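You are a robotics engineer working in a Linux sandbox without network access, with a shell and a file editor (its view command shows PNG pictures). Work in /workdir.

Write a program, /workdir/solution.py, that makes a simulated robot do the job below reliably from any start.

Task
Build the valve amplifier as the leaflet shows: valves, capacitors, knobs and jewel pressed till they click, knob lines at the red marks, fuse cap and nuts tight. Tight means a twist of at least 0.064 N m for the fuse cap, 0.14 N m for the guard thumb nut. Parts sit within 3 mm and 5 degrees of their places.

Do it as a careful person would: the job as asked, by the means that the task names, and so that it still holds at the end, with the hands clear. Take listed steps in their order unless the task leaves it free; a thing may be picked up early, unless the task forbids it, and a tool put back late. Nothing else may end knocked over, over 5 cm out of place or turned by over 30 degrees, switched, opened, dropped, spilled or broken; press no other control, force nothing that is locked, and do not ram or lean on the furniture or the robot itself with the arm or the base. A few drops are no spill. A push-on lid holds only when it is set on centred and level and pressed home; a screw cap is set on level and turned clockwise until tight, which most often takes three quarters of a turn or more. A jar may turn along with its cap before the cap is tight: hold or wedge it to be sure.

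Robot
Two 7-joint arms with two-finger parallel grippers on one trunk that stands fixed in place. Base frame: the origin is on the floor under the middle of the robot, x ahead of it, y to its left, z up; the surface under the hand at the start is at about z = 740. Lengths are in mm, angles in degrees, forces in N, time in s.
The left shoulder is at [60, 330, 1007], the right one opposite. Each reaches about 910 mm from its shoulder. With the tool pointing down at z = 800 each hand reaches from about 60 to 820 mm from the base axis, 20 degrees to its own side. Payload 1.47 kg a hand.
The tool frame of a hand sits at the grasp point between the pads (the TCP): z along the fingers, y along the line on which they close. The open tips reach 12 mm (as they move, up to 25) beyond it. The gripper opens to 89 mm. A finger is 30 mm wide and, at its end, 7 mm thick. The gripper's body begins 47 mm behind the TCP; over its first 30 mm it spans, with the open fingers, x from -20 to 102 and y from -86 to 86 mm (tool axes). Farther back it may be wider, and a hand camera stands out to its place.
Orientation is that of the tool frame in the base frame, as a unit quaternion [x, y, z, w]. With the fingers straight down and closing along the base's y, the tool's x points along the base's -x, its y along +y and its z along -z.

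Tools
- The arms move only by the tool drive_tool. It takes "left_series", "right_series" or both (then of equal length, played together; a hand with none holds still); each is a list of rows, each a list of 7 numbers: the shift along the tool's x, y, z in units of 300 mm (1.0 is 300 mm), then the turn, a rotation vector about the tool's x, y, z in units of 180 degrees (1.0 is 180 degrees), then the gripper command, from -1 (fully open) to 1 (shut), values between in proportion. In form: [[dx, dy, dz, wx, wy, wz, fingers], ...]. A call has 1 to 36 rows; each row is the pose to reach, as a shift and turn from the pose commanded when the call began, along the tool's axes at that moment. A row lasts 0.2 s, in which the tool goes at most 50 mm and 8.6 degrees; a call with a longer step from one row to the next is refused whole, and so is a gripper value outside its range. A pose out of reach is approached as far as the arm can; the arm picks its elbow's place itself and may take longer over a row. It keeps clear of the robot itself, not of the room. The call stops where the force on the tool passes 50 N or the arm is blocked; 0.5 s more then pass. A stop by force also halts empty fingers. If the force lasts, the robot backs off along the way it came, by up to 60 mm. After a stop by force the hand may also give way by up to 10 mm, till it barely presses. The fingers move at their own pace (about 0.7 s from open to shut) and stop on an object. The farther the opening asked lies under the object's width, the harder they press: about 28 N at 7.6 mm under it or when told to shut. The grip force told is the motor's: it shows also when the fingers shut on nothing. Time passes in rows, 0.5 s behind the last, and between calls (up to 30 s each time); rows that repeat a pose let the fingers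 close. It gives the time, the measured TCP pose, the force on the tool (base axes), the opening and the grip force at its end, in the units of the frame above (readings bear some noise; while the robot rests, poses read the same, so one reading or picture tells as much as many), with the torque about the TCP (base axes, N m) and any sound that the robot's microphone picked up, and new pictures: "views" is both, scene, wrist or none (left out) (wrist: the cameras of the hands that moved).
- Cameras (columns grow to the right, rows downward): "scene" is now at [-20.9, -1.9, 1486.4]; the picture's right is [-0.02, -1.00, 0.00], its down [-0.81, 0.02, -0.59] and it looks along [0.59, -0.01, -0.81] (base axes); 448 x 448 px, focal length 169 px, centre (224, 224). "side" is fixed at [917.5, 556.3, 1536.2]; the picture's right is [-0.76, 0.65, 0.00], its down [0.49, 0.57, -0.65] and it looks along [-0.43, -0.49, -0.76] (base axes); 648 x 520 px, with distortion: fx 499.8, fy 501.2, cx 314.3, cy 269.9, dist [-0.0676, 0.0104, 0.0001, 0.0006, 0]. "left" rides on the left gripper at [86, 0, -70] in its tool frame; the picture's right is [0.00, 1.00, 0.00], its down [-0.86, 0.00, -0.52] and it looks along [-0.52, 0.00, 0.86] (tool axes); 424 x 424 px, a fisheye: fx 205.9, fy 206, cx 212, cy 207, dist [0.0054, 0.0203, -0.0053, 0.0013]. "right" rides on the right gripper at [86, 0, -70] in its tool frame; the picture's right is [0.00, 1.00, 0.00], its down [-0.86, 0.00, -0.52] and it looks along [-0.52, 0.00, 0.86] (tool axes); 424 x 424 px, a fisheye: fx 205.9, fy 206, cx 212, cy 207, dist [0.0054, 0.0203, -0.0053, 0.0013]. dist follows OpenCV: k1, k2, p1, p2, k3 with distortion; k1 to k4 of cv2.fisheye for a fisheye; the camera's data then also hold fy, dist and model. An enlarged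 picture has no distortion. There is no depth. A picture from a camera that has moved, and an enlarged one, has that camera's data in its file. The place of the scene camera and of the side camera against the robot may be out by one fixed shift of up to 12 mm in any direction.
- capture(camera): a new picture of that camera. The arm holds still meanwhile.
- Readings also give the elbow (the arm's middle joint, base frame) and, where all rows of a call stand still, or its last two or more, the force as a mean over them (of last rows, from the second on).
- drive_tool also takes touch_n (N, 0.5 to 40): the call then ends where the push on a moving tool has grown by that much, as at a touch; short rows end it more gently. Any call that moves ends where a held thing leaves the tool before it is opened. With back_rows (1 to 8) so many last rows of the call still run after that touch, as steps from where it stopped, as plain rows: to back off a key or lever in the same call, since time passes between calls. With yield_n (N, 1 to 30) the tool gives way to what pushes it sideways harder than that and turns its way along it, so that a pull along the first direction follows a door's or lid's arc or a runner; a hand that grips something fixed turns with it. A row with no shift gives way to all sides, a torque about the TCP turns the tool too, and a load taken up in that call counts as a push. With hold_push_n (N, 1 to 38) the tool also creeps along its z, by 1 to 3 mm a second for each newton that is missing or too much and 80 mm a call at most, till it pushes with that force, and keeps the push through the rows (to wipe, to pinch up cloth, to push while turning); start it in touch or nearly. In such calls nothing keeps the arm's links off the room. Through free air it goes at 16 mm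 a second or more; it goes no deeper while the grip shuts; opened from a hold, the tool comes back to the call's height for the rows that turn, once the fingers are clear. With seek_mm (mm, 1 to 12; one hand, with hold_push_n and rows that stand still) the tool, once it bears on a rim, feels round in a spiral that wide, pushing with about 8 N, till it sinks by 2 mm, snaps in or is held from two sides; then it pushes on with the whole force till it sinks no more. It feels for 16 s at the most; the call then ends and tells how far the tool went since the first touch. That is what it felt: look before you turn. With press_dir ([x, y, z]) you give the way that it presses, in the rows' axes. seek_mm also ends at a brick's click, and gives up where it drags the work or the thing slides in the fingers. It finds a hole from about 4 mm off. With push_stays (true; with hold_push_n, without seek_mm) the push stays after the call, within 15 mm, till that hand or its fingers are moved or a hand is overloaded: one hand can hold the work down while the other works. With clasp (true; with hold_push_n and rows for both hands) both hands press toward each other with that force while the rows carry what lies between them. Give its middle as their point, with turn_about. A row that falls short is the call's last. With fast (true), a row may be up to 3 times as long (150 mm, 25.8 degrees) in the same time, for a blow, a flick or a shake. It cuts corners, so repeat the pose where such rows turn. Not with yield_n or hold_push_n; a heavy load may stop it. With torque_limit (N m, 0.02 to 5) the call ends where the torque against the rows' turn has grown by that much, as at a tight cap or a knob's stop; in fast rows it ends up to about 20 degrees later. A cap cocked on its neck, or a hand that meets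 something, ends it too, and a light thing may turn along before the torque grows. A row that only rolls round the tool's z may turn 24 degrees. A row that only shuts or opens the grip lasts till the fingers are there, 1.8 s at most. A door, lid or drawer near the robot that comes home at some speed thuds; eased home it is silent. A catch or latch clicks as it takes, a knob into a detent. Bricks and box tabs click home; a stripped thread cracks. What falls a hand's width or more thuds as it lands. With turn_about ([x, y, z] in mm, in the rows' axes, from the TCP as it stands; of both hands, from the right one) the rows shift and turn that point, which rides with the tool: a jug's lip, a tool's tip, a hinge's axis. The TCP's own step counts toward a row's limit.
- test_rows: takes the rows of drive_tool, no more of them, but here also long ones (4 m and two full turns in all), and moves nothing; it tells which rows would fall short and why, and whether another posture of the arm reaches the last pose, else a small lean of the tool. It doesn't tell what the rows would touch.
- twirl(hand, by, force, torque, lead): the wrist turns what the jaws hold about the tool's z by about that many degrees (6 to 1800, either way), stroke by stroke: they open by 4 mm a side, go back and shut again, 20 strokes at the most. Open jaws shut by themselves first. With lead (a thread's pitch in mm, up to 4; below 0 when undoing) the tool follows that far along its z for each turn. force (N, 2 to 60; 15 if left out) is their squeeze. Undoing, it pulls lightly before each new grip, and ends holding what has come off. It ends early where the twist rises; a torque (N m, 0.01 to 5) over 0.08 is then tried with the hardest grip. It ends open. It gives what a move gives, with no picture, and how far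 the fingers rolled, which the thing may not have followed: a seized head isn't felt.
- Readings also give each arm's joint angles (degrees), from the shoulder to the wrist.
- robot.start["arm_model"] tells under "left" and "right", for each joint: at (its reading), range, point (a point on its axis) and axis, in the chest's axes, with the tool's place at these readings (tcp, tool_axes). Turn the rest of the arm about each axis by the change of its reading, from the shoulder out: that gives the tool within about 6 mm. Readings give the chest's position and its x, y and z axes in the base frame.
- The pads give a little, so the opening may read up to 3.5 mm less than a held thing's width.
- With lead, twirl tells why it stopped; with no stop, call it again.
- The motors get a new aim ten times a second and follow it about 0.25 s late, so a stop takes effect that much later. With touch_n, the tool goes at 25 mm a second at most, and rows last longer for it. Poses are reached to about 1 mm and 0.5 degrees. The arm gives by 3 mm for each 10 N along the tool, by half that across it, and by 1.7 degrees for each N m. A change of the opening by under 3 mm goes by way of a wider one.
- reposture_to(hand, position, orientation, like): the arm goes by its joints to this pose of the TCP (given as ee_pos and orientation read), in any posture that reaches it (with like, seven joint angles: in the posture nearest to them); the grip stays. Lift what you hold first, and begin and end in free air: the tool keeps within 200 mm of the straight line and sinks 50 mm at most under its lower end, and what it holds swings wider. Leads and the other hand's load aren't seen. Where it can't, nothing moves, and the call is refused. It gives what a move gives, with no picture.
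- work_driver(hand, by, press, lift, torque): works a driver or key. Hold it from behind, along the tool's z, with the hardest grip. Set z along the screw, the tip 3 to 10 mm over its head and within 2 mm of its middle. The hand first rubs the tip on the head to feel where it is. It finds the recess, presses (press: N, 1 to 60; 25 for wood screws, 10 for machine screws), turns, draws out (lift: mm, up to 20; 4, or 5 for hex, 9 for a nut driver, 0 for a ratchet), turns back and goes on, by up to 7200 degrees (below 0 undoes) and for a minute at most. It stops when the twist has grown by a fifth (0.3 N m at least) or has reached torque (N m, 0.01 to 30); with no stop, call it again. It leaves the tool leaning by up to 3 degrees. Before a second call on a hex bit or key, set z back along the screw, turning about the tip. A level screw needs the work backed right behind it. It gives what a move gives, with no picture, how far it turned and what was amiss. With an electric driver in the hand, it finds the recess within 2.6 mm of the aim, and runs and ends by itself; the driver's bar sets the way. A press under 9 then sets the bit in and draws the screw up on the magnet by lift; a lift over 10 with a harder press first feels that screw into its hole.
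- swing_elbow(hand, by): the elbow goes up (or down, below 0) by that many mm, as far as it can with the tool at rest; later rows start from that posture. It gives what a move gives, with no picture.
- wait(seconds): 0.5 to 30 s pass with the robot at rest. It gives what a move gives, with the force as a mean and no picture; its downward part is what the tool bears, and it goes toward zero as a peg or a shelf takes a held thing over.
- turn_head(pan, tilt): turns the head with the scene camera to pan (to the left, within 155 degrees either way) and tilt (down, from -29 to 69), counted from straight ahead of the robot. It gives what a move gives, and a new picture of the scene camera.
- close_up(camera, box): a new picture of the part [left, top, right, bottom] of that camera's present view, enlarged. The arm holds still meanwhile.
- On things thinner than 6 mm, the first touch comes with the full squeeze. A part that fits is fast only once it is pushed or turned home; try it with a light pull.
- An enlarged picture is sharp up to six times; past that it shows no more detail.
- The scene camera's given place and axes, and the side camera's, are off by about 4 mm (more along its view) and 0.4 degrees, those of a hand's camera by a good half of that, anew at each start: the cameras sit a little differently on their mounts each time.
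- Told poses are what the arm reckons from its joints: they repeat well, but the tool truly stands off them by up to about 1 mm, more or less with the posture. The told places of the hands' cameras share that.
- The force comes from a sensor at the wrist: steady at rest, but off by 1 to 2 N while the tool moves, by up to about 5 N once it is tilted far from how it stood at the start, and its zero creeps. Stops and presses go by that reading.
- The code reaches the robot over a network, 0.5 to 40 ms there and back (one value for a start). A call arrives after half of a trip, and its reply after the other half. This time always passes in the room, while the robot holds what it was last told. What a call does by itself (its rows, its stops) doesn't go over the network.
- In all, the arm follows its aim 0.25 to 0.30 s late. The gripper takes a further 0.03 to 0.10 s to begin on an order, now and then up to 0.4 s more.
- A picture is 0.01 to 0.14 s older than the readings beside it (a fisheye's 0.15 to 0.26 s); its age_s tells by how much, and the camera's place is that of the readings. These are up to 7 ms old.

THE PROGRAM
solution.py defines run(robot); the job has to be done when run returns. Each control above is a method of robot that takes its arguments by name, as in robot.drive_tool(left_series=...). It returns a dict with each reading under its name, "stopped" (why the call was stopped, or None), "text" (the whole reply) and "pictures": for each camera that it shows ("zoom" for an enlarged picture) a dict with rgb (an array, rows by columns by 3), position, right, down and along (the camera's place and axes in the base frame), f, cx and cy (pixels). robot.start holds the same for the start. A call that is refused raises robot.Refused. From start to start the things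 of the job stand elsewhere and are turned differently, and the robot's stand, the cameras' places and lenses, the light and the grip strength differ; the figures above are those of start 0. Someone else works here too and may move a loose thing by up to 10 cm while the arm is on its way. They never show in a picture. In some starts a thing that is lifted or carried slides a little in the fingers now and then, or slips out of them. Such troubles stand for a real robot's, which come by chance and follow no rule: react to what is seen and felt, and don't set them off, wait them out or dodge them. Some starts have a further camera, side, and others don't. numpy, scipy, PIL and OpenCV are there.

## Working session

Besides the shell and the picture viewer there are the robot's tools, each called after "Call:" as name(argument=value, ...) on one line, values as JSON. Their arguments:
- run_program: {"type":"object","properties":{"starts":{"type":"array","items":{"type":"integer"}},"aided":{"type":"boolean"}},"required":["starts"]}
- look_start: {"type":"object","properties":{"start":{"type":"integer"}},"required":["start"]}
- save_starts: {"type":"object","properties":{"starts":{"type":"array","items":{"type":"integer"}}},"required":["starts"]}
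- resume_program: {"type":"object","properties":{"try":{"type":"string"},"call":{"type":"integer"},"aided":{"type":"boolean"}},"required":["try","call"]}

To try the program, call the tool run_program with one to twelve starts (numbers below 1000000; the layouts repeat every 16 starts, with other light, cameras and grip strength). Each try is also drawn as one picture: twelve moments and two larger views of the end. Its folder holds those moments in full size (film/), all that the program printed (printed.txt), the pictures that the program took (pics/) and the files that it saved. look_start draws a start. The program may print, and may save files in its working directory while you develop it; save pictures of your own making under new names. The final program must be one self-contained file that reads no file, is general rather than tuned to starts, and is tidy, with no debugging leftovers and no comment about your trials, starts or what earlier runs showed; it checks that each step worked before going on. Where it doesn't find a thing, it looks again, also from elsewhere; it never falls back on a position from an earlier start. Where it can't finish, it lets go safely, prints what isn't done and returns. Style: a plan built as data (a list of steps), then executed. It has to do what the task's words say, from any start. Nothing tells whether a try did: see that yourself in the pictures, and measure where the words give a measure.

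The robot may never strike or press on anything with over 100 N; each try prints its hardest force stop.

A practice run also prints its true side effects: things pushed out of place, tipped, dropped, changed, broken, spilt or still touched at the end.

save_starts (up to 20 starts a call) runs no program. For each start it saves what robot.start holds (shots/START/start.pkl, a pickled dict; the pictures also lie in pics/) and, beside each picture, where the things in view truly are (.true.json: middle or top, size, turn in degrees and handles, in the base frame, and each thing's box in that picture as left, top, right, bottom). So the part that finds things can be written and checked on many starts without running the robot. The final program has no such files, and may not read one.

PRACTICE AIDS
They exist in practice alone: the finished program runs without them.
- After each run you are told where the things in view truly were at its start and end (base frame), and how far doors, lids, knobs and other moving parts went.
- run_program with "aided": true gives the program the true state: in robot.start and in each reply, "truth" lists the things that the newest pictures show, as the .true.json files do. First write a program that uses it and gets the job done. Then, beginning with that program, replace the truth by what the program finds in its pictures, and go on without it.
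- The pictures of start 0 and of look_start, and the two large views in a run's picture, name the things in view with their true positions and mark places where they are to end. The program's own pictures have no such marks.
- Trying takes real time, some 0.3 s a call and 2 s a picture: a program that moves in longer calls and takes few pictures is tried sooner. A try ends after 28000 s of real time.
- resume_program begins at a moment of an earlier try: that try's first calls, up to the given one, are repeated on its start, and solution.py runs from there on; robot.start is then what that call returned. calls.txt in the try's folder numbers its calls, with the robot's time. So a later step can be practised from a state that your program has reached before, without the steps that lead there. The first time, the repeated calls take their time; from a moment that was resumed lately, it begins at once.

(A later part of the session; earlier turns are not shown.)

```bash
cd /workdir && cat src/i_work.py
```

```text
# ---------------------------------------------------------------- the work

SURVEY = [(410, 500, 12), (410, 300, 12), (410, 100, 12), (595, 100, 12), (595, 300, 12), (595, 500, 12),
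          (760, 500, 23), (760, 300, 23), (760, 100, 23)]
WIDE = (12, 9, 9, 6, 6, 4, 3, 2, 1.5, 1)
SPIRAL = [(0, 0), (1, 0), (1, 1), (0, 1), (-1, 1), (-1, 0), (-1, -1), (0, -1), (1, -1), (2, -1), (2, 0), (2, 1), (1, 2),
          (0, 2), (-1, 2), (-2, 1), (-2, 0), (-2, -1), (-1, -2), (0, -2), (1, -2)]


class Builder:
    """Finds the things on the table and fits the parts."""

    def __init__(self, robot):
        readings = dict(robot.start)
        self.hands = [Hand(robot, readings, side) for side in ('right', 'left')]
        self.bench = None
        self.tray_drawn = np.zeros(3)

    # ---- looking

    def park(self, hand):
        goal = downward((300, hand.sign * 560, 1080), hand.sign * 40)
        if span(hand.pose[:3, 3], goal[:3, 3]) > 30:
            hand.travel(goal)

    def use(self, hand):
        """Clears the other arm out of this one's way."""
        for other in self.hands:
            if other is not hand:
                self.park(other)

    def survey(self, near=None):
        """Pictures of the whole table from above, or of the surroundings of a point."""
        views = []
        for hand, (x, y, lean) in product(self.hands, SURVEY):
            middle = np.array([x + 400 * np.tan(np.radians(lean - 12)), hand.sign * y, TABLE])
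            if near is None or (abs(middle - near)[:2] < (190, 230)).all():
                self.use(hand)
                hand.opening *= bool(hand.load)
                hand.travel(camera_at((x, hand.sign * y, 1140), 0, lean))
                views += [hand.picture(middle + (0, side, 0), 150) for side in (-110, 110)]
        return views

    def view_from(self, hand, target, yaw, height=1040.0, slant=22.0):
        """Brings the camera to look down on a target from this side."""
        eye = target + (height - target[2]) * (UP + np.tan(np.radians(slant)) * heading(yaw))
        self.use(hand)
        hand.travel(camera_at(eye, yaw, 0))

    def calibrate(self, chassis, views):
        """Looks at the chassis from several sides, which tells where it is and how the cameras sit on the hands."""
        middle = apply(chassis, DECK * UP)
        views = list(views)
        for hand in self.hands[::-1]:
            for side in (-150, -75, 0, 75):
                self.view_from(hand, middle, bearing(middle - hand.shoulder) + side * hand.sign)
                views += [hand.picture(apply(chassis, (x, -5, DECK)), 85) for x in (-60, 60)]
        chassis = fit(CHASSIS, chassis, views, (9, 9, 0, 0, 0, 3), WIDE, hands=self.hands)
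        log('calibrated', chassis[:3, 3], yaw_of(chassis), [support(CHASSIS, chassis, [v for v in views if v.hand is h]) for h in self.hands], [((inverse(CAMERA_MOUNT) @ h.camera)[:3, 3], turn_of(inverse(CAMERA_MOUNT) @ h.camera)) for h in self.hands])
        if support(CHASSIS, chassis, views) < 0.5:
            raise Trouble('the chassis is not found')
        return chassis

    def take_stock(self):
        views = self.survey()
        self.bench = Bench(self.calibrate(search_flat(CHASSIS, views, 0)[0], views), views)

    def refit_chassis(self, views, spread, windows):
        """Corrects the chassis' pose by pictures, if they bear it out."""
        bench = self.bench
        for view, part in product(views, bench.parts):
            if part.seated or part is view.hand.load:
                view.hide(part.points())
        pose = fit(CHASSIS, bench.chassis, views, (spread, spread, 0, 0, 0, spread / 5), windows)
        found = support(CHASSIS, pose, views)
        log('chassis', (pose - bench.chassis)[:3, 3], round(wrap(yaw_of(pose) - yaw_of(bench.chassis)), 2), 'support', round(found, 2))
        if found > 0.45:
            bench.move_chassis(pose)
        return found > 0.45

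    def find_chassis(self, hand):
        """Looks for the chassis round the place where it was."""
        views, middle = [], apply(self.bench.chassis, DECK * UP)
        for side in (-60, 60):
            self.view_from(hand, middle, bearing(middle - hand.shoulder) + side, height=1130, slant=5)
            views.append(hand.picture(middle, 210))
        before = self.bench.chassis
        for pose in search_flat(CHASSIS, views, 0):
            self.bench.move_chassis(pose)
            if self.refit_chassis(views, 9, WIDE):
                return
        self.bench.move_chassis(before)
        raise Trouble('the chassis is not found')

    def look_for_missing(self, kind):
        """Looks round the place where a part was lost, and all over the table if no part of this kind is known."""
        bench = self.bench
        if bench.lost_at is not None:
            views, bench.lost_at = self.survey(bench.lost_at), None
            if views:
                bench.find_all(views, doubtful=False)
        if not bench.loose(kind):
            views = self.survey()
            bench.find_all(views, doubtful=True)
        if not bench.loose(kind):
            bench.rejected.clear()
            raise Trouble(f'no {kind.name} is found')

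    def confirm(self, part, views):
        """Corrects a loose part's pose by close pictures. If they don't show it, it is no longer taken to be there."""
        before = part.pose
        found = part.refit(views, (6, 4, 3, 2, 1.5, 1))
        log('confirm', part.kind.name, (part.pose - before)[:3, 3], 'support', round(found, 2), part.pose[:3, 3])
        if found < 0.3:
            part.pose = before
            self.bench.lose(part)
            self.bench.rejected.append(part)
            raise Trouble(f'the {part.kind.name} is not where it was seen')

    # ---- drawing things into reach

    def drag(self, hand, tool, width, way):
        """Takes hold of something that stands on the table and slides it. Tells how far it went."""
        log('drag', hand.side, tool[:3, 3], width, way)
        self.use(hand)
        hand.opening = min(width + 2 * PLAY, OPEN)
        hand.travel(tool)
        self.close_in(hand, tool, width, 45)
        start = hand.pose
        hand.nudge(way, step=6, rest=2)
        gone = (hand.pose - start)[:3, 3] * (1, 1, 0)
        self.let_go(hand, min(width + 2 * PLAY, OPEN), 45)
        return gone

    def draw_chassis(self, tolerated):
        """Slides the chassis to where the hands can do their work."""
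        bench = self.bench
        way = chassis_way(bench, self.hands, tolerated)
        if way.any():
            hand, tool, width = plan_chassis_drag(bench, self.hands, way)
            bench.move_chassis(shift(*self.drag(hand, tool, width, way)) @ bench.chassis)
            self.find_chassis(hand)

    def slide_tray(self, way):
        if np.linalg.norm(way) > 5:
            gone = self.drag(*plan_tray_drag(self.bench, self.hands, way), way)
            self.bench.move_tray(gone)
            self.tray_drawn = self.tray_drawn + gone

    def return_tray(self):
        self.slide_tray(-self.tray_drawn)

    # ---- moving parts

    def close_in(self, hand, tool, width, depth):
        """Goes in along the fingers and shuts them on something of this width."""
        hand.go(tool @ shift(z=-depth))
        try:
            hand.go(tool, step=5, rest=1, touch_n=8)
            hand.set_opening(0)
            if not -4.5 < hand.width - width < 2.5:
                raise Trouble(f'the fingers shut to {hand.width} mm instead of {width} mm')
        except Trouble:
            self.let_go(hand, width + PLAY, depth)
            raise

    def let_go(self, hand, opening, depth):
        hand.set_opening(opening)
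        hand.load = None
        hand.move(hand.pose @ shift(z=-depth), step=15)

    def choose(self, step):
        """The part to move next, with the step if it is that step's part and not just in the way."""
        bench = self.bench
        parts = sorted(bench.loose(step.kind), key=lambda part: (part.pose[2, 3] < TABLE + DECK - 5, part.middle[0]))
        for part in parts:
            if plan_transfer(bench, self.hands, part, step):
                return part, step
        for part in parts:
            if blocker := blocker_of(bench, self.hands, part):
                return blocker, None
        bench.lose(parts[0])
        raise Trouble(f'there is no way to take the {step.kind.name}')

    def plan(self, part, step):
        transfer = plan_transfer(self.bench, self.hands, part, step)
        if not transfer:
            raise Trouble(f'there is no way to take the {part.kind.name}')
        self.use(transfer.hand)
        transfer.hand.opening = transfer.width + PLAY
        return transfer

    def inspect(self, part, step):
        """Pictures of a loose part from close by, which correct its pose and tell which way its marks face."""
        kind, views = part.kind, []
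        for look in range(2 if kind.marks or not part.upright else 1):
            transfer = self.plan(part, step)
            hand, tool = transfer.hand, part.pose @ inverse(transfer.grip)
            if look:
                self.view_from(hand, part.middle, bearing(part.middle - hand.shoulder)
                               - 100 * np.sign(hand.roll(tool)), height=1020)
            else:
                hand.travel(tool)
            views.append(hand.picture(part.middle, max(kind.shape.size) / 2 + 20))
            self.confirm(part, views)
        if kind.marks and part.upright:
            before = yaw_of(part.pose)
            found = part.find_marks(views)
            log('marks', round(found, 2), round(wrap(yaw_of(part.pose) - before), 1))
        return views

    def pick(self, part, step):
        views = self.inspect(part, step)
        transfer = self.plan(part, step)
        hand, tool = transfer.hand, part.pose @ inverse(transfer.grip)
        log('transfer', part.kind.name, hand.side, transfer.to_seat, round(transfer.cost, 1), 'lean', round(180 - tilt_of(tool)), round(180 - tilt_of(transfer.grip)), transfer.goal[:3, 3])
        depth = max(-apply(inverse(tool), part.points())[:, 2].min() + tip_reach(transfer.width) + 12, 20)
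        hand.travel(tool)
        hand.go(tool @ shift(z=-depth), rest=2)
        self.confirm(part, views + [hand.picture(part.middle, max(part.kind.shape.size) / 2 + 15)])
        try:
            self.close_in(hand, part.pose @ inverse(transfer.grip), transfer.width, depth)
        except Trouble:
            part.failed.append(tool)
            raise
        hand.load, hand.grip = part, inverse(hand.pose) @ part.pose
        hand.grip = shift(y=-apply(inverse(hand.pose), part.middle)[1]) @ hand.grip
        hand.go(shift(z=25) @ hand.pose, step=8)
        return transfer

    def check_load(self, hand, views, spread):
        """Corrects how the part sits in the fingers by pictures."""
        part, before = hand.load, hand.grip
        shape, tool = part.kind.shape, views[0].tool
        part.pose = fit(shape, tool @ hand.grip, views, spread, (4, 3, 2, 1.5, 1, 1), frame=tool)
        marks = part.find_marks(views, 15) if part.kind.marks and part.upright else 0
        hand.grip = inverse(tool) @ part.pose
        log('load', (hand.grip - before)[:3, 3], turn_of(hand.grip @ inverse(before)), 'support', round(support(shape, part.pose, views), 2), 'marks', round(marks, 2))
        log_load(self, hand, views[0])

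    def put_down(self, transfer):
        """Sets the part down on a free spot."""
        hand, part = transfer.hand, transfer.hand.load
        hand.travel(transfer.goal @ inverse(hand.grip))
        hand.go(shift(z=20) @ transfer.goal @ inverse(hand.grip), rest=2)
        self.check_load(hand, [hand.picture(apply(hand.held, UP * part.kind.shape.size[2] / 2), 50)], (1, 0.3, 1, 0, 1, 0))
        hand.go(shift(z=6) @ transfer.goal @ inverse(hand.grip), rest=1)
        hand.nudge(-12 * UP, step=1, touch_n=3)
        part.pose = shift(z=transfer.goal[2, 3] - hand.held[2, 3]) @ hand.held
        self.let_go(hand, transfer.width + 2 * PLAY, 55)

    def align(self, hand, goal):
        """Brings the load's foot as close to this pose as the arm can."""
        hand.go(goal @ inverse(hand.grip), rest=2)
        for _ in range(3):
            error = (goal - hand.held)[:3, 3] * (1, 1, 0)
            if abs(error).max() < 0.55:
                break
            hand.nudge(error * (abs(error) >= 0.55), rest=2)
        log('aligned', (hand.held - goal)[:3, 3], turn_of(hand.held @ inverse(goal)))

    def sink(self, hand, level, limit, rest_force):
        """Lowers the load's foot to this height, giving way sideways. Ends early at a click or at this push."""
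        for _ in range(60):
            force, way = hand.force - rest_force, hand.held[2, 3] - level
            log('   sink', round(hand.held[2, 3] - TABLE, 1), force)
            if way < 0.3 or force[2] > limit or hand.clicked:
                break
            aside = np.clip(0.25 * force * (abs(force) > 0.7), -0.8, 0.8) * (1, 1, 0)
            if abs(force[:2]).max() > 2.2 + 0.25 * force[2] and _ % 3 < 2:
                hand.nudge(aside, rest=1)
            elif way > 12 and np.linalg.norm(force) < 1.5:
                hand.nudge(aside - min(way - 6, 30) * UP, step=3, rest=1, touch_n=4)
            else:
                hand.nudge(aside - 1.5 * UP, rest=1)
        return hand.held[2, 3] - level < 0.3

    def enter(self, hand, rim, rest_force):
        """Lowers the load into the mouth of its seat, feeling round for it if it bears on the rim."""
        for before, after in zip(SPIRAL, SPIRAL[1:]):
            if self.sink(hand, rim - 2.5, 4, rest_force) or hand.clicked or hand.held[2, 3] < rim - 1.5:
                return
            log('feel', after, round(hand.held[2, 3] - rim, 2), hand.force - rest_force)
            hand.nudge((*np.subtract(after, before), 0), rest=1)
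        raise Trouble(f'the {hand.load.kind.name} does not go into its seat')

    def seat(self, transfer, step):
        """Brings the part over its seat, takes aim, and puts it home."""
        hand, part, bench = transfer.hand, transfer.hand.load, self.bench
        home = inverse(bench.chassis) @ transfer.goal

        def goal(lift):
            return shift(z=lift) @ bench.chassis @ home

        hand.travel(goal(step.entry + HOVER) @ inverse(hand.grip))
        part.pose = hand.held
        if not self.refit_chassis([hand.picture(goal(0)[:3, 3], 130)], 4, (6, 4, 3, 2, 1.5)):
            self.find_chassis(hand)
            hand.travel(goal(step.entry + HOVER) @ inverse(hand.grip))
        hand.go(goal(step.entry + HOVER) @ inverse(hand.grip), rest=2)
        if part.kind is PLATE:
            views = [hand.picture(apply(hand.held, (x, 0, 0)), 70) for x in (-85, 85)]
        else:
            views = [hand.picture(hand.held[:3, 3], 70)]
        self.check_load(hand, views, (1.5, 0.3, 0.3, 0.2, 0.5, 0.5))
        self.refit_chassis(views, 1, (2, 1.5, 1, 1))
        self.align(hand, goal(step.entry + 2))
        hand.sounds.clear()
        level, rest_force = goal(0)[2, 3], hand.force
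        self.enter(hand, level + step.entry, rest_force)
        self.sink(hand, level - 3, 22 if step.click else 3, rest_force)
        log('entered', (inverse(hand.pose) @ goal(0))[:3, 3] - hand.grip[:3, 3])
        if step.twist:
            self.screw(hand, step.twist, transfer.width, level)
        elif hand.held[2, 3] > level + 2.5 or step.click and not hand.clicked:
            raise Trouble(f'the {step.kind.name} does not go home')
        log('seated', (hand.held - goal(0))[:3, 3], turn_of(hand.held @ inverse(goal(0))), hand.sounds)
        part.pose = goal(0)
        self.let_go(hand, transfer.width + PLAY, max(part.kind.shape.size[2] - part.kind.tips + 10, 25))
        if step.click and not hand.clicked:
            raise Trouble(f'the {step.kind.name} came off again')
        part.seated = True
        log_after(self, hand, part, step)

    def screw(self, hand, twist, width, level):
        """Turns the load clockwise, stroke by stroke, down toward this height till it takes this twist."""
        hold = shift(*(hand.held - hand.pose)[:2, 3], level - hand.held[2, 3]) @ hand.pose
        points = self.bench.obstacles(hand.load)

        def room(way):
            fits = [strain(hand, hold @ turn(z=way * angle), width, points, 0) < 15 for angle in range(10, 151, 10)]
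            return 10 * (fits + [False]).index(False)

        back, ahead, zeros = room(-1), room(1), [hand.twist]
        log('room', back, ahead)
        for _ in range(90):
            angle, felt = turn_of(inverse(hold) @ hand.pose)[2], hand.twist - np.mean(zeros)
            log('twist', round(angle), round(felt, 3), round(hand.held[2, 3] - TABLE, 1), hand.force)
            if felt > twist:
                return
            if angle > ahead - 4:
                hand.set_opening(width + PLAY)
                for _ in range(2):
                    zeros.append(hand.twist)
                    hand.spin(-(back + angle) / 2, 22)
                hand.go(hold @ turn(z=-back), rest=1)
                zeros.append(hand.twist)
                hand.set_opening(0)
            elif felt > 0.5 * twist:
                hand.spin(3, 3, rest=2)
            else:
                hand.spin(min(ahead - angle, 170), 6, rest=2, torque_limit=0.5 * twist, hold_push_n=3)
        raise Trouble(f'the {hand.load.kind.name} does not get tight')

    def recover(self):
        """Gets the hands clear, and sets down what they hold."""
        for hand in self.hands:
            if hand.dropped:
                part, hand.load = hand.load, None
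                part.pose = hand.held
                self.bench.lose(part)
            if hand.load:
                hand.nudge(30 * UP)
            hand.rise()
            if hand.load:
                spot = free_spots(self.bench, hand, hand.load)[0]
                yaw = bearing(spot - hand.shoulder) - yaw_of(hand.pose) + yaw_of(hand.held)
                self.put_down(Transfer(hand, hand.grip, hand.width, standing(*spot, yaw), False, 0))

    def install(self, step):
        """Fits one part, starting over where something goes wrong."""
        for _ in range(10):
            try:
                log('STEP', step.kind.name, step.seat, self.hands[0].readings['clock'])
                self.look_for_missing(step.kind)
                self.draw_chassis(tolerated=25)
                if step.kind is PLATE:
                    self.slide_tray(tray_way(self.bench, self.hands))
                transfer = self.pick(*self.choose(step))
                if transfer.to_seat:
                    return self.seat(transfer, step)
                self.put_down(transfer)
            except Trouble as trouble:
                print(f'{step.kind.name}: {trouble}')
                log('TROUBLE', trouble)
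                self.recover()
        raise Trouble(f'the {step.kind.name} could not be fitted')
```

```bash
cd /workdir && cat src/c_view.py src/d_shapes.py src/e_things.py
```

```text
# ---------------------------------------------------------------- pictures

BRIGHT, DARK = (0.33, 0.34, 0.33), (-0.5, -0.35, -0.15)
BLUE, YELLOW, RED = (-0.7, 0.0, 0.7), (0.6, 0.4, -1.0), (1.0, -0.7, -0.3)


def sample(image, pixels):
    if not pixels.size:
        return np.zeros(pixels.shape[:-1] + image.shape[2:])
    flat = pixels.reshape(-1, pixels.shape[-2], 2).astype(np.float32)
    found = cv2.remap(image, flat, None, cv2.INTER_LINEAR, borderMode=cv2.BORDER_REPLICATE)
    return found.reshape(pixels.shape[:-1] + image.shape[2:])


class View:
    """An enlarged picture of a hand's camera. Colours are logarithms, so that shade only adds a constant."""

    def __init__(self, hand, picture, tool, width):
        axes = np.array([picture['right'], picture['down'], picture['along']]).T
        self.hand, self.tool = hand, tool.copy()
        self.tool[:3, :3] = Rotation.from_matrix(axes @ CAMERA_MOUNT[:3, :3].T).as_matrix()
        self.f, self.centre = picture['f'], np.array([picture['cx'], picture['cy']]) - 0.5
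        self.colours = cv2.GaussianBlur(np.log(picture['rgb'].astype(np.float32) + 10), (0, 0), 0.8)
        self.clear = np.pad(np.ones(np.subtract(self.colours.shape[:2], 4), np.float32), 2)
        self.tones = {}
        for box in gripper_boxes(width)[:6]:
            self.hide(apply(self.tool, corners(box)))

    @property
    def camera(self):
        return self.tool @ self.hand.camera

    def project(self, points):
        camera = self.camera
        rays = (points - camera[:3, 3]) @ camera[:3, :3]
        return self.centre + self.f * rays[..., :2] / np.maximum(rays[..., 2:], 1.0)

    def hide(self, points):
        """Leaves out the part of the picture that a convex thing covers."""
        pixels = np.clip(self.project(points), -5000, 5000).astype(np.int32)
        cv2.fillConvexPoly(self.clear, cv2.convexHull(pixels), 0.0)

    def shows(self, pixels):
        return sample(self.clear, pixels) > 0.99

    def toned(self, tone):
        if tone not in self.tones:
            self.tones[tone] = self.colours @ np.float32(tone)
        return self.tones[tone]


def slopes(image, blur, shade=0.0):
    """The direction in which the image falls off, of nearly unit length at clear edges, less this share of shade."""
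    smooth = cv2.GaussianBlur(image, (0, 0), blur) - shade * cv2.GaussianBlur(image, (0, 0), 2 * blur)
    fall = -np.dstack([cv2.Sobel(smooth, -1, 1, 0), cv2.Sobel(smooth, -1, 0, 1)]) / 8
    return fall / np.sqrt((fall ** 2).sum(2, keepdims=True) + (0.03 / blur) ** 2)


# ---------------------------------------------------------------- shapes

def edge(points, along, outward, sign, shown=UP, hidden=0.0):
    """Rows of: point, direction, outward, a face that must be in sight, one that must not, and a sign.

    The sign is 1 where the shape's tone is stronger inside the edge, -1 where it is weaker, 0 if unknown.
    """
    return np.stack(np.broadcast_arrays(points, along, outward, shown, hidden, float(sign)), 1)


def ring(x, y, z, radius, sign, count=20, arc=(0, 360)):
    outward = heading(np.linspace(*arc, count, endpoint=False))
    return edge((x, y, z) + radius * outward, np.cross(UP, outward), outward, sign)


def stroke(start, end, outward, sign, count=10, **faces):
    points = np.linspace(start, end, count + 2)[1:-1]
    return edge(points, unit(np.subtract(end, start)), unit(outward), sign, **faces)


def polygon(points, z, sign, count):
    """The sides of a level polygon whose corners run counterclockwise."""
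    points = np.array([(*point, z) for point in points], float)
    return np.concatenate([stroke(a, b, np.cross(b - a, UP), sign, count)
                           for a, b in zip(points, np.roll(points, -1, 0))])


def rectangle(x, y, z, half_x, half_y, sign, count):
    return polygon([(x - half_x, y - half_y), (x + half_x, y - half_y), (x + half_x, y + half_y),
                    (x - half_x, y + half_y)], z, sign, count)


def block(size, count):
    """The outline of a box that stands on the origin."""
    half, found = np.array(size) / 2, []
    for shown, hidden in product(np.concatenate([np.eye(3), -np.eye(3)]), repeat=2):
        along = np.cross(shown, hidden)
        if along.any():
            middle = (shown + hidden + UP) * half
            found.append(stroke(middle - along * half, middle + along * half, shown + hidden, 1,
                                int(count * abs(along @ half) / half.max()), shown=shown, hidden=hidden))
    return np.concatenate(found)


def box_points(size, step=6):
    """Points on the faces of a box that stands on the origin."""
    half = np.array(size) / 2
    points = np.array(list(product(*(np.linspace(-h, h, int(2 * h / step) + 2) for h in half))))
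    return points[(abs(points) == half).any(1)] + half * UP


def cylinder_points(radius, height):
    around = radius * heading(np.arange(0, 360, 20))
    return np.concatenate([around + z * UP for z in np.linspace(0, height, int(height / 6) + 2)] + [[height * UP]])


@dataclass(eq=False)
class Flat:
    """A shape with fixed edges."""
    tone: tuple
    size: tuple
    lines: np.ndarray

    def edges(self, eye):
        return self.lines

    def surface(self):
        return box_points(self.size)


@dataclass(eq=False)
class Round:
    """Cylinders (radius, from, to) on top of each other, with rings (radius, sign) on the top or else a dome."""
    tone: tuple
    sections: tuple
    rings: tuple = ()
    dome: bool = False
    sign: int = 1

    @property
    def size(self):
        return 2 * self.sections[0][0], 2 * self.sections[0][0], self.sections[-1][2] + self.dome * self.sections[-1][0]

    def surface(self):
        return cylinder_points(self.size[0] / 2, self.size[2])

    def edges(self, eye):
        (foot, low, _), (head, _, top) = self.sections[0], self.sections[-1]
        around = heading(np.arange(0, 360, 12))
        along = np.cross(UP, around)
        found = [ring(0, 0, top, radius, sign) for radius, sign in self.rings]
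        for radius, start, end in self.sections:
            grazing = np.degrees(np.arccos(radius / max(np.hypot(*eye[:2]), radius)))
            for outward in heading(bearing(eye) + np.array([-grazing, grazing])) if grazing > 30 else ():
                found.append(stroke(radius * outward + start * UP, radius * outward + end * UP, outward, self.sign,
                                    int((end - start) / 6) + 3, shown=unit(eye - end * UP)))
            if end < top:
                found.append(edge(radius * around + end * UP, along, UP, self.sign, around - 0.3 * unit(eye)))
        for radius, z, face in ((foot, low, -UP), (head, top, UP))[:2 - self.dome]:
            for shown, hidden in ((face, around), (around, face)):
                found.append(edge(radius * around + z * UP, along, around + face, self.sign, shown, hidden))
        if self.dome:
            sight, sine = unit(eye - top * UP), head / np.linalg.norm(eye - top * UP)
            across = unit(np.cross(sight, UP + 1e-3))
            normals = sine * sight + np.sqrt(1 - sine ** 2) * around @ [across, np.cross(sight, across), sight]
            normals = normals[normals[:, 2] > 0]
            found.append(edge(top * UP + head * normals, unit(np.cross(sight, normals)), normals, self.sign, sight))
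        return np.concatenate(found)


def edges_seen(shape, pose, view):
    """Points of a shape's edges that face the camera, the way across each as seen from there, and their signs."""
    eye = apply(inverse(pose), view.camera[:3, 3])
    points, along, outward, shown, hidden, signs = shape.edges(eye).transpose(1, 0, 2)
    sight = eye - points
    across = unit(np.cross(sight, along))
    across *= np.sign((across * outward).sum(1, keepdims=True))
    keep = ((shown * sight).sum(1) > 0) & ((hidden * sight).sum(1) <= 0)
    return apply(pose, points[keep]), across[keep] @ pose[:3, :3].T, signs[keep, 0]


def match_edges(shape, pose, view, window):
    """For each edge point in the picture: where it is, the way across, how far off the edge is, and how clear."""
    points, across, signs = edges_seen(shape, pose, view)
    keep = view.shows(view.project(points))
    points, across, signs = points[keep], across[keep], signs[keep]
    if not len(points):
        return points, across, signs, signs, signs
    pixel = np.linalg.norm(points - view.camera[:3, 3], axis=1) / view.f
    step = np.maximum(window / 12, pixel / 4)
    stops = np.arange(-16, 17)
    profile = sample(view.toned(shape.tone), view.project(points[:, None] + (step[:, None] * stops)[..., None]
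                                                          * across[:, None]))
    drop = profile[:, :-4] - profile[:, 4:]
    drop = np.where(signs[:, None] == 0, abs(drop), drop * signs[:, None])
    rows, peak = np.arange(len(drop)), 1 + (drop * (1 - 0.5 * (stops[2:-2] / 14) ** 2))[:, 1:-1].argmax(1)
    before, at, after = (drop[rows, peak + k] for k in (-1, 0, 1))
    fine = np.clip((before - after) / np.minimum(2 * (before - 2 * at + after), -1e-6), -1, 1)
    clear = np.clip(at / np.minimum(4 * step / pixel, 3) / 0.03 - 0.2, 0, 1) * (abs(peak - 14) < 13)
    return points, across, (peak - 14 + fine) * step, clear, pixel


def fit(shape, pose, views, spread, windows, frame=np.eye(4), hands=()):
    """Moves a pose till the shape's edges lie on those in the pictures.

    spread tells how far it may shift and turn along the frame's axes. The cameras of these hands are corrected too.
    """
    pivot = apply(pose, UP * shape.size[2] / 2)
    jitter = 6 + 6 * len(hands)
    spread = np.array([*spread, *(3, 3, 3, 0.3, 0.3, 0.3) * len(hands), *(0.3,) * 3 * len(views)]) + 1e-4
    axes = block_diag(frame[:3, :3], frame[:3, :3], np.eye(len(spread) - 6))
    stiffness = axes / spread ** 2 @ axes.T
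    state, first, mounts = np.zeros(len(spread)), pose, [hand.camera for hand in hands]
    for window in windows:
        rows, offsets, weights = [np.zeros((0, len(state)))], [[]], [[]]
        for n, view in enumerate(views):
            own = slice(jitter + 3 * n, jitter + 3 * n + 3)
            points, across, offset, clear, pixel = match_edges(shape, shift(*state[own]) @ pose, view, window)
            row = np.zeros((len(points), len(state)))
            row[:, :3] = row[:, own] = across
            row[:, 3:6] = np.radians(np.cross(points - pivot - state[:3], across))
            if view.hand in hands:
                camera, k = view.camera, 6 + 6 * hands.index(view.hand)
                row[:, k:k + 3] = -across @ camera[:3, :3]
                row[:, k + 3:k + 6] = -np.radians(np.cross(points - camera[:3, 3], across)) @ camera[:3, :3]
            rows.append(row)
            offsets.append(offset)
            weights.append(clear / np.maximum(window / 2, pixel) ** 2)
        rows, offsets, weights = map(np.concatenate, (rows, offsets, weights))
        change = np.zeros(len(state))
        for _ in range(5):
            trust = weights / (1 + 6 * weights * (offsets - rows @ change) ** 2)
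            change = np.linalg.solve(rows.T @ (rows * trust[:, None]) + stiffness,
                                     rows.T @ (trust * offsets) - stiffness @ state)
        state += change
        pose = shift(*(pivot + state[:3])) @ turn(*state[3:6]) @ shift(*-pivot) @ first
        for k, (hand, mount) in enumerate(zip(hands, mounts), 1):
            hand.camera = mount @ shift(*state[6 * k:6 * k + 3]) @ turn(*state[6 * k + 3:6 * k + 6])
    return pose


def support(shape, pose, views):
    """The share of a shape's edges that the pictures bear out."""
    found = [match_edges(shape, pose, view, 2.0)[2:] for view in views]
    offset, clear, pixel = (np.concatenate(column) for column in zip(*found))
    return float((clear * np.exp(-(offset / (0.6 + 0.5 * pixel)) ** 2)).sum() / (len(clear) + 10))


# ---------------------------------------------------------------- the amplifier and its parts

DECK = 49.0
TRAY_FLOOR, TRAY_RIM, TRAY_NESTS, PLATE_RAILS = 6.0, 10.0, 14.0, 15.0


def chassis_lines():
    lines = [rectangle(0, 60, 93.6, 32.4, 25.4, 0, 10), ring(100, -70, 68.6, 7, -1, 12),
             ring(100, -70, 69, 3.9, -1, 8), ring(-100, -70, 55.4, 3.85, 1, 8)]
    for s in (-1, 1):
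        lines += [ring(78 * s, 60, 58.5, 14.1, -1), ring(78 * s, 60, 59.2, 5.7, 0, 10),
                  ring(112 * s, -12, 150.7, 2, 0, 8), ring(35 * s, -70, 62.3, 2.25, 0, 8),
                  polygon([(35 * s - 3.5, -49), (35 * s, -55.5), (35 * s + 3.5, -49)], 50, -1, 4),
                  stroke((129.8 * s, -90, DECK), (129.8 * s, 90, DECK), (s, 0, 0), 1, 30),
                  stroke((-125, 94.9 * s, 48.6), (125, 94.9 * s, 48.6), (0, s, 0), 0, 20)]
        for x, outer, inner in ((22, 17.35, 14.5), (64, 13.85, 11.0)):
            lines += [ring(x * s, -12, 58, outer, 1, 20, (-70, 250)), ring(x * s, -12, 58, inner, -1, 20, (-70, 250))]
    return np.concatenate(lines)


def plate_lines():
    slots = [rectangle(x, 0, 4, 3, 16, 1, 3) for x in np.linspace(-75, 75, 8)]
    return np.concatenate([block((254, 54, 4), 30), ring(-112, 0, 4, 3.8, 1, 12), ring(112, 0, 4, 3.8, 1, 12), *slots])


def stripe(start, end, width, shown):
    """The two long edges of a mark that lies in a part's plane y = 0."""
    return np.concatenate([stroke(np.add(start, side * width / 2), np.add(end, side * width / 2), side, 1, 5,
                                  shown=shown) for side in np.array([(0, 1, 0), (0, -1, 0)])])


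def valve_key(radius):
    return (Flat(YELLOW, (0, 0, 0), stripe((radius + 0.5, 0, 5), (radius + 4, 0, 5), 2.6, (1, 0, 0.15))),
            Flat(BRIGHT, (0, 0, 0), stripe((radius, 0, 9), (radius, 0, 19), 2, (1, 0, -0.1))))


def chassis_points():
    stubs = [(s * x, y, radius, top) for s in (-1, 1) for x, y, radius, top in (
        (78, 60, 14, 59), (22, -12, 17.5, 58), (64, -12, 14, 58), (35, -70, 3, 62.4), (112, -12, 3, 150.7))]
    stubs += [(100, -70, 7, 69), (-100, -70, 4, 55.4)]
    return np.concatenate([box_points((280, 190, DECK + 1), 8), apply(shift(0, 60, DECK), box_points((66, 52, 45))),
                           *(cylinder_points(radius, top - DECK) + (x, y, DECK) for x, y, radius, top in stubs)])


@dataclass(eq=False)
class Kind:
    """A kind of part. tips is how high above its foot the finger tips take it. Its marks lie toward its x axis."""
    name: str
    shape: object
    tips: float
    marks: tuple = ()
    plug: object = None
    glass: object = None

    @property
    def round(self):
        return isinstance(self.shape, Round)

    @property
    def rolls(self):
        """Whether it may be found on its side."""
        return self.round and self.shape.size[2] > 1.5 * self.shape.size[0]


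CHASSIS = Flat(BRIGHT, (280, 190, DECK), chassis_lines())
CHASSIS_POINTS = chassis_points()
TRAYS = [Flat(BLUE, (x, y, TRAY_RIM), block((x, y, TRAY_RIM), 40)) for x, y in ((280, 240), (230, 230))]

CAPACITOR = Kind('capacitor', Round(BLUE, ((12.4, 9.2, 55),), ((9.1, -1),)), 15,
                 plug=Round(BRIGHT, ((4.5, 0, 8),), sign=0))
COVER = Kind('transformer cover', Flat(RED, (72, 58, 50), block((71.4, 57.4, 49.6), 12)), 22)
LARGE_VALVE = Kind('large valve', Round(DARK, ((14, 0.2, 19.3), (13.5, 19.3, 58.3)), dome=True), 22, valve_key(14),
                   glass=Round(BLUE, ((13.5, 19.3, 58.3),), dome=True))
SMALL_VALVE = Kind('small valve', Round(DARK, ((10.5, 0.2, 19.3), (10, 19.3, 44.8)), dome=True), 21, valve_key(10.5),
                   glass=Round(BLUE, ((10, 19.3, 44.8),), dome=True))
FUSE = Kind('fuse', Round(BRIGHT, ((3, 0, 32),), ((3, 1),), sign=0), 22)
FUSE_CAP = Kind('fuse cap', Round(DARK, ((10.5, 0.6, 21.9),)), 8)
JEWEL = Kind('jewel', Round(RED, ((8, 0.6, 13.7),)), 5)
KNOB = Kind('knob', Round(DARK, ((13, 0.6, 17.8),)), 6,
            (Flat(BRIGHT, (0, 0, 0), stripe((2, 0, 18), (12, 0, 18), 1.6, UP)),))
SLEEVE = Kind('sleeve', Round(BRIGHT, ((8, 0.4, 84.9),), ((7.8, 1), (3.6, -1)), sign=0), 50)
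PLATE = Kind('guard plate', Flat(DARK, (254, 54, 4), plate_lines()), -3)
NUT = Kind('thumb nut', Round(YELLOW, ((9.9, 5, 14),), ((3.4, -1),)), 5)
KINDS = [PLATE, COVER, CAPACITOR, KNOB, FUSE_CAP, JEWEL, NUT, SLEEVE, LARGE_VALVE, SMALL_VALVE, FUSE]


@dataclass
class Step:
    """One part to fit. seat is where its foot ends in the chassis' frame, entry how far over that it meets its seat.

    facings are the bearings allowed to its x axis. It is pressed till it clicks, or turned till it takes a twist (N m).
    """
    kind: Kind
    seat: tuple
    entry: float
    facings: tuple = tuple(range(0, 360, 15))
    click: bool = False
    twist: float = 0.0


PLAN = [
    Step(CAPACITOR, (-78, 60, 50), 9, click=True),
    Step(CAPACITOR, (78, 60, 50), 9, click=True),
    Step(COVER, (0, 60, DECK), 45, (0, 180)),
    Step(SMALL_VALVE, (-64, -12, DECK), 9, (-90,), click=True),
    Step(LARGE_VALVE, (-22, -12, DECK), 9, (-90,), click=True),
    Step(LARGE_VALVE, (22, -12, DECK), 9, (-90,), click=True),
    Step(SMALL_VALVE, (64, -12, DECK), 9, (-90,), click=True),
    Step(FUSE, (100, -70, DECK), 20),
    Step(FUSE_CAP, (100, -70, 63), 18, twist=0.12),
    Step(JEWEL, (-100, -70, DECK), 6.5, click=True),
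    Step(KNOB, (-35, -70, 52), 10.5, (90,), click=True),
    Step(KNOB, (35, -70, 52), 10.5, (90,), click=True),
    Step(SLEEVE, (-112, -12, DECK), 102),
    Step(SLEEVE, (112, -12, DECK), 102),
    Step(PLATE, (0, -12, 134), 17, (0, 180)),
    Step(NUT, (-112, -12, 138), 13, twist=0.22),
    Step(NUT, (112, -12, 138), 13, twist=0.22),
]
```

```bash
cd /workdir && cat src/f_search.py src/g_bench.py
```

```text
# ---------------------------------------------------------------- searching the pictures

CELL = 3.0
GRID = np.stack(np.meshgrid(np.arange(180, 1100, CELL), np.arange(-720, 720, CELL), [TABLE], indexing='ij'), -1)[:, :, 0]


def cell_of(point):
    cells = np.clip(np.rint((point - GRID[0, 0])[..., :2] / CELL), 0, np.subtract(GRID.shape[:2], 1)).astype(int)
    return cells[..., 0], cells[..., 1]


def lying(shape, middle, direction):
    """The pose of a round part on its side, the top toward this bearing."""
    return standing(*middle, direction) @ turn(y=90) @ shift(z=-shape.size[2] / 2)


def from_above(view, image, height):
    """An image of this view laid on a level plane over the table, and where it shows that plane."""
    pixels = view.project(GRID + height * UP)
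    return sample(image, pixels), view.shows(pixels)


def search_flat(shape, views, floor, count=3):
    """The likeliest poses of a shape with a flat top, by its edges on that top."""
    height, field, seen = shape.size[2], 0.0, 1.0
    for view in views:
        image, shown = from_above(view, cv2.GaussianBlur(view.toned(shape.tone), (0, 0), 1.5), floor + height)
        field, seen = field + slopes(image, 0.8) * shown[..., None], seen + shown
    field = np.float32(field / seen[..., None])
    points, _, outward, shown, _, signs = shape.lines.transpose(1, 0, 2)
    keep = (shown[:, 2] > 0) & (abs(points[:, 2] - height) < 12)
    half, found = int(np.hypot(*shape.size[:2]) / 2 / CELL) + 2, []
    for yaw in range(0, 360, 3):
        kernel = np.zeros((2 * half + 1, 2 * half + 1, 2), np.float32)
        cells = np.rint(apply(turn(z=yaw), points[keep])[:, :2] / CELL).astype(int) + half
        np.add.at(kernel, tuple(cells.T), apply(turn(z=yaw), outward * signs)[keep, 1::-1])
        scores = cv2.matchTemplate(field, kernel, cv2.TM_CCORR)
        best = np.unravel_index(scores.argmax(), scores.shape)
        found.append((scores[best], standing(*GRID[half:, half:][best][:2], TABLE + floor, yaw)))
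    poses = []
    for _, pose in sorted(found, key=lambda entry: -entry[0]):
        if all(np.linalg.norm(pose[:3, 3] - other[:3, 3]) > 15 or pose[:3, 0] @ other[:3, 0] < 0.9 for other in poses):
            poses.append(pose)
    return poses[:count]


def disc(radius):
    across = 2 * round(radius / CELL) + 1
    return cv2.getStructuringElement(cv2.MORPH_ELLIPSE, (across, across))


def beyond(pose, size, points):
    """How far points lie outside the footprint of a box."""
    return (abs(apply(inverse(pose), points)[..., :2]) - np.array(size[:2]) / 2).max(-1)


def within(pose, size, margin=0.0, points=GRID):
    return beyond(pose, size, points) < margin


def bare_table(views):
    """Where some view shows the wood, which has the warmer half of the colours."""
    bare = np.zeros(GRID.shape[:2], bool)
    for hand in {view.hand for view in views}:
        laid = [from_above(view, view.colours, 0.0) for view in views if view.hand is hand]
        colours = np.concatenate([image[shown] for image, shown in laid])
        warmth = colours[:, 0] - colours[:, 2]
        wood = np.median(colours[warmth >= np.median(warmth)], 0)
        for image, shown in laid:
            red, green, blue = np.moveaxis(image - wood, 2, 0)
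            bare |= shown & (abs(red - blue) < 0.15) & (abs(red - green) < 0.07) & (abs(green + 0.1) < 0.6)
    return bare


def standing_out(tone, views, height, radius):
    """By how much this tone changes round each place at this height, in the view where it changes least."""
    least = np.full(GRID.shape[:2], np.inf)
    for view in views:
        across = 2 * round(radius * view.f / (view.camera[2, 3] - TABLE - height)) + 1
        contrast = cv2.morphologyEx(view.toned(tone), cv2.MORPH_GRADIENT, np.ones((across, across)))
        contrast, shown = from_above(view, contrast, height)
        least[shown] = np.minimum(least, contrast)[shown]
    return np.where(np.isfinite(least), least, 0.0)


def agreement(shape, pose, shifts, views, fields):
    """How well the pictures' edges agree with the shape's, for each of these shifts of the pose."""
    total, count = np.zeros(len(shifts)), 25.0
    for view in views:
        points, across, signs = edges_seen(shape, pose, view)
        points, across, signs = points[signs != 0], across[signs != 0], signs[signs != 0]
        ways = unit(view.project(points + across) - view.project(points)) * signs[:, None]
        pixels = view.project(shifts[:, None] + points)
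        shown = view.shows(pixels)
        total += ((sample(fields[view], pixels) * ways).sum(2) * shown).sum(1)
        count = count + shown.sum(1)
    return total / count


def search_round(shape, views, floors, allowed, count, on_side=False):
    """The likeliest poses of a round part, upright or on its side."""
    radius, height = shape.size[0] / 2, shape.size[2]
    fields = {view: slopes(view.toned(shape.tone), 1.5 * view.f / (view.camera[2, 3] - TABLE), 0.9) for view in views}
    attitudes = [lying(shape, radius * UP, direction) for direction in range(0, 360, 15)] if on_side else [shift()]
    probe = radius if on_side else height - radius * shape.dome
    cells = allowed & (standing_out(shape.tone, views, probe + TRAY_FLOOR / 2, radius + 3) > 0.2)
    places = GRID[cells] + floors[cells][:, None] * UP
    _, patches = np.unique(places[:, :2] // 45, axis=0, return_inverse=True)
    found = []
    for patch in np.unique(patches):
        group = places[patches == patch]
        middle = group.mean(0)
        near = [view for view in views if view.shows(view.project(group + probe * UP)).any()]
        for attitude in attitudes:
            scores = agreement(shape, shift(*middle) @ attitude, group - middle, near, fields)
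            found += [(scores[k], shift(*group[k]) @ attitude) for k in np.argsort(-scores)[:1 if on_side else 20]]
    best = []
    for score, pose in sorted(found, key=lambda entry: -entry[0]):
        if score < 0.07 or len(best) == count:
            break
        if all(abs(apply(pose - other, [0 * UP, height * UP])).max() > 7 for other in best):
            best.append(pose)
    return best
# ---------------------------------------------------------------- what is where

@dataclass(eq=False)
class Part:
    kind: Kind
    pose: np.ndarray
    seated: bool = False
    failed: list = field(default_factory=list)

    @property
    def middle(self):
        return apply(self.pose, UP * self.kind.shape.size[2] / 2)

    @property
    def upright(self):
        return tilt_of(self.pose) < 30

    def points(self):
        return apply(self.pose, self.kind.shape.surface())

    def footprint(self, margin):
        x, y, z = self.kind.shape.size
        if self.upright and self.kind.round:
            return span(GRID, self.middle) < x / 2 + margin
        if self.upright:
            return within(self.pose, (x, y), margin)
        return within(standing(*self.middle, bearing(self.pose[:3, 2])), (z, x), margin)

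    def refit(self, views, windows):
        """Corrects the pose by these pictures, and tells how well they bear it out."""
        shape, free = self.kind.shape, not (self.upright and self.kind.round)
        poses = [self.pose]
        if not self.upright:
            poses.append(self.pose @ shift(z=shape.sections[0][1] + shape.size[2]) @ turn(y=180))
        poses = [fit(shape, pose, views, (5, 5, 0.15, 0, 0, 8 * free), windows) for pose in poses]
        ends = [shape] + [self.kind.plug] * bool(self.kind.plug)
        self.pose = max(poses, key=lambda pose: sum(support(end, pose, views) for end in ends))
        return support(shape, self.pose, views)

    def find_marks(self, views, within_angle=180):
        """Turns the pose till its marks lie on those in the pictures, and tells how well they show."""
        angles = np.arange(-within_angle, within_angle + 1, 3)
        scores = np.array([sum(support(mark, self.pose @ turn(z=angle), views) for mark in self.kind.marks)
                           for angle in angles])
        weights = np.maximum(scores - scores.max() / 2, 0) * (abs(angles - angles[scores.argmax()]) < 15) + 1e-9
        self.pose = self.pose @ turn(z=np.average(angles, weights=weights))
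        return scores.max()


def best_flat(shape, views, floor):
    poses = [fit(shape, pose, views, (9, 9, 0, 0, 0, 3), (8, 6, 4, 3, 2)) for pose in search_flat(shape, views, floor)]
    return max(poses, key=lambda pose: support(shape, pose, views))


class Bench:
    """The chassis, the trays, the parts, and the clutter round them."""

    def __init__(self, chassis, views):
        self.chassis = chassis
        self.trays = [best_flat(shape, views, 0) for shape in TRAYS]
        self.parts, self.rejected, self.lost_at = [], [], None
        bare = bare_table(views)
        for kind in (PLATE, COVER):
            self.find(kind, views)
        self.clutter = self.unknown(bare)
        self.find_all(views, doubtful=True)
        self.clutter = self.unknown(bare)

    def unknown(self, bare):
        """The large patches that are neither bare table nor a known thing."""
        known = within(self.chassis, CHASSIS.size, 12) | (self.floors(12) > 0) | self.taken(20)
        patches = cv2.morphologyEx(np.uint8(~(bare | known)), cv2.MORPH_CLOSE, disc(21))
        _, labels, sizes, _ = cv2.connectedComponentsWithStats(cv2.morphologyEx(patches, cv2.MORPH_OPEN, disc(18)))
        return (labels > 0) & (sizes[labels, cv2.CC_STAT_AREA] * CELL ** 2 > 8000) & ~known

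    def missing(self, kind):
        return sum(step.kind is kind for step in PLAN) - sum(part.kind is kind for part in self.parts)

    def loose(self, kind):
        return [part for part in self.parts if part.kind is kind and not part.seated]

    def lose(self, part):
        """Forgets a part that is not where it was taken to be."""
        self.parts.remove(part)
        self.lost_at = part.middle

    def move_chassis(self, pose):
        for part in self.parts:
            if part.seated:
                part.pose = pose @ inverse(self.chassis) @ part.pose
        self.chassis = pose

    def move_tray(self, way):
        """Shifts the plate's tray with what is in it."""
        for part in self.parts:
            if within(self.trays[0], TRAYS[0].size, 0, part.middle):
                part.pose = shift(*way) @ part.pose
        self.trays[0] = shift(*way) @ self.trays[0]

    def floors(self, margin=0.0):
        """The height over the table of what a part would stand on."""
        return TRAY_FLOOR * np.any([within(pose, shape.size, margin) for shape, pose in zip(TRAYS, self.trays)], 0)

    def floor_under(self, point):
        return TABLE + self.floors()[cell_of(point)]

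    def taken(self, margin):
        return np.any([part.footprint(margin) for part in self.parts] + [np.zeros(GRID.shape[:2], bool)], 0)

    def find_all(self, views, doubtful):
        """Adds the missing parts that these pictures show: the clear ones first, and the upright before the lying."""
        for view in views:
            view.hide(apply(self.chassis, corners((-135, 135, -92, 92, 30, DECK))))
        for kind in KINDS:
            self.find(kind, views, 0.45, margin=12)
        for kind in KINDS:
            self.find(kind, views, 0.25 if doubtful else 0.36, on_side=True)

    def find(self, kind, views, least=0.25, margin=0, on_side=False):
        """Adds the missing parts of a kind that have this support, away from the clutter and from the known parts."""
        if not self.missing(kind):
            return
        shape = kind.shape
        if kind.round:
            allowed = ~(self.taken(3) | within(self.chassis, CHASSIS.size, 5))
            allowed &= (cv2.dilate(np.uint8(self.clutter), disc(margin)) == 0) | (self.floors() > 0)
            for part in self.rejected:
                allowed &= ~part.footprint(6) | (part.kind is not kind)
            poses = search_round(shape, views, self.floors(), allowed, 16)
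            if kind.rolls and on_side:
                for outline, region in (shape, self.floors(-8) > 0), (kind.glass or shape, self.floors(8) == 0):
                    poses += search_round(outline, views, self.floors(), allowed & region, 8, on_side=True)
        else:
            poses = search_flat(shape, views, PLATE_RAILS if kind is PLATE else TRAY_FLOOR / 2)
            for pose in poses * (kind is COVER):
                pose[2, 3] = self.floor_under(pose[:3, 3])
        found = [Part(kind, pose) for pose in poses]
        scores = [part.refit(views, (6, 4, 3, 2)[kind.round:]) for part in found]
        for score, part in sorted(zip(scores, found), key=lambda entry: -entry[0]):
            if score > least and self.missing(kind) and not self.taken(2)[cell_of(part.middle)]:
                if kind.marks and part.upright:
                    part.find_marks([view for view in views if view.shows(view.project(part.middle[None]))[0]])
                self.parts.append(part)
                log('found', kind.name, round(score, 2), part.middle, 'up' if part.upright else 'lying')

    def clutter_points(self):
        """The clutter, taken to rise away from the robot as the leaflet does."""
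        depth = np.zeros(GRID.shape[:2])
        for row, cells in enumerate(self.clutter & np.maximum.accumulate(~self.clutter)):
            depth[row] = (depth[row - 1] + CELL) * cells
        points = GRID + np.minimum(10 + 1.8 * depth, 280)[..., None] * UP
        return points[::2, ::2][depth[::2, ::2] > 0]

    def obstacles(self, *without):
        """Points on all things but these parts."""
        points = [apply(self.chassis, CHASSIS_POINTS), self.clutter_points()]
        for shape, pose in zip(TRAYS, self.trays):
            shell = box_points(shape.size, 4)
            points += [apply(pose, shell[~within(np.eye(4), shape.size, -1, shell)]),
                       apply(pose, box_points((*shape.size[:2], TRAY_FLOOR), 12))]
        return np.concatenate(points + [part.points() for part in self.parts if part not in without])

    def free(self, cleared=False):
        """How far each place on the table is from anything outside the cleared places."""
        empty = ~(self.clutter | self.taken(0) | (self.floors() > 0) | within(self.chassis, CHASSIS.size)) | cleared
        return CELL * cv2.distanceTransform(np.pad(np.uint8(empty), 1), cv2.DIST_L2, 5)[1:-1, 1:-1]

    def seat(self, step, facing=0.0):
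        return self.chassis @ standing(*step.seat, facing)
```

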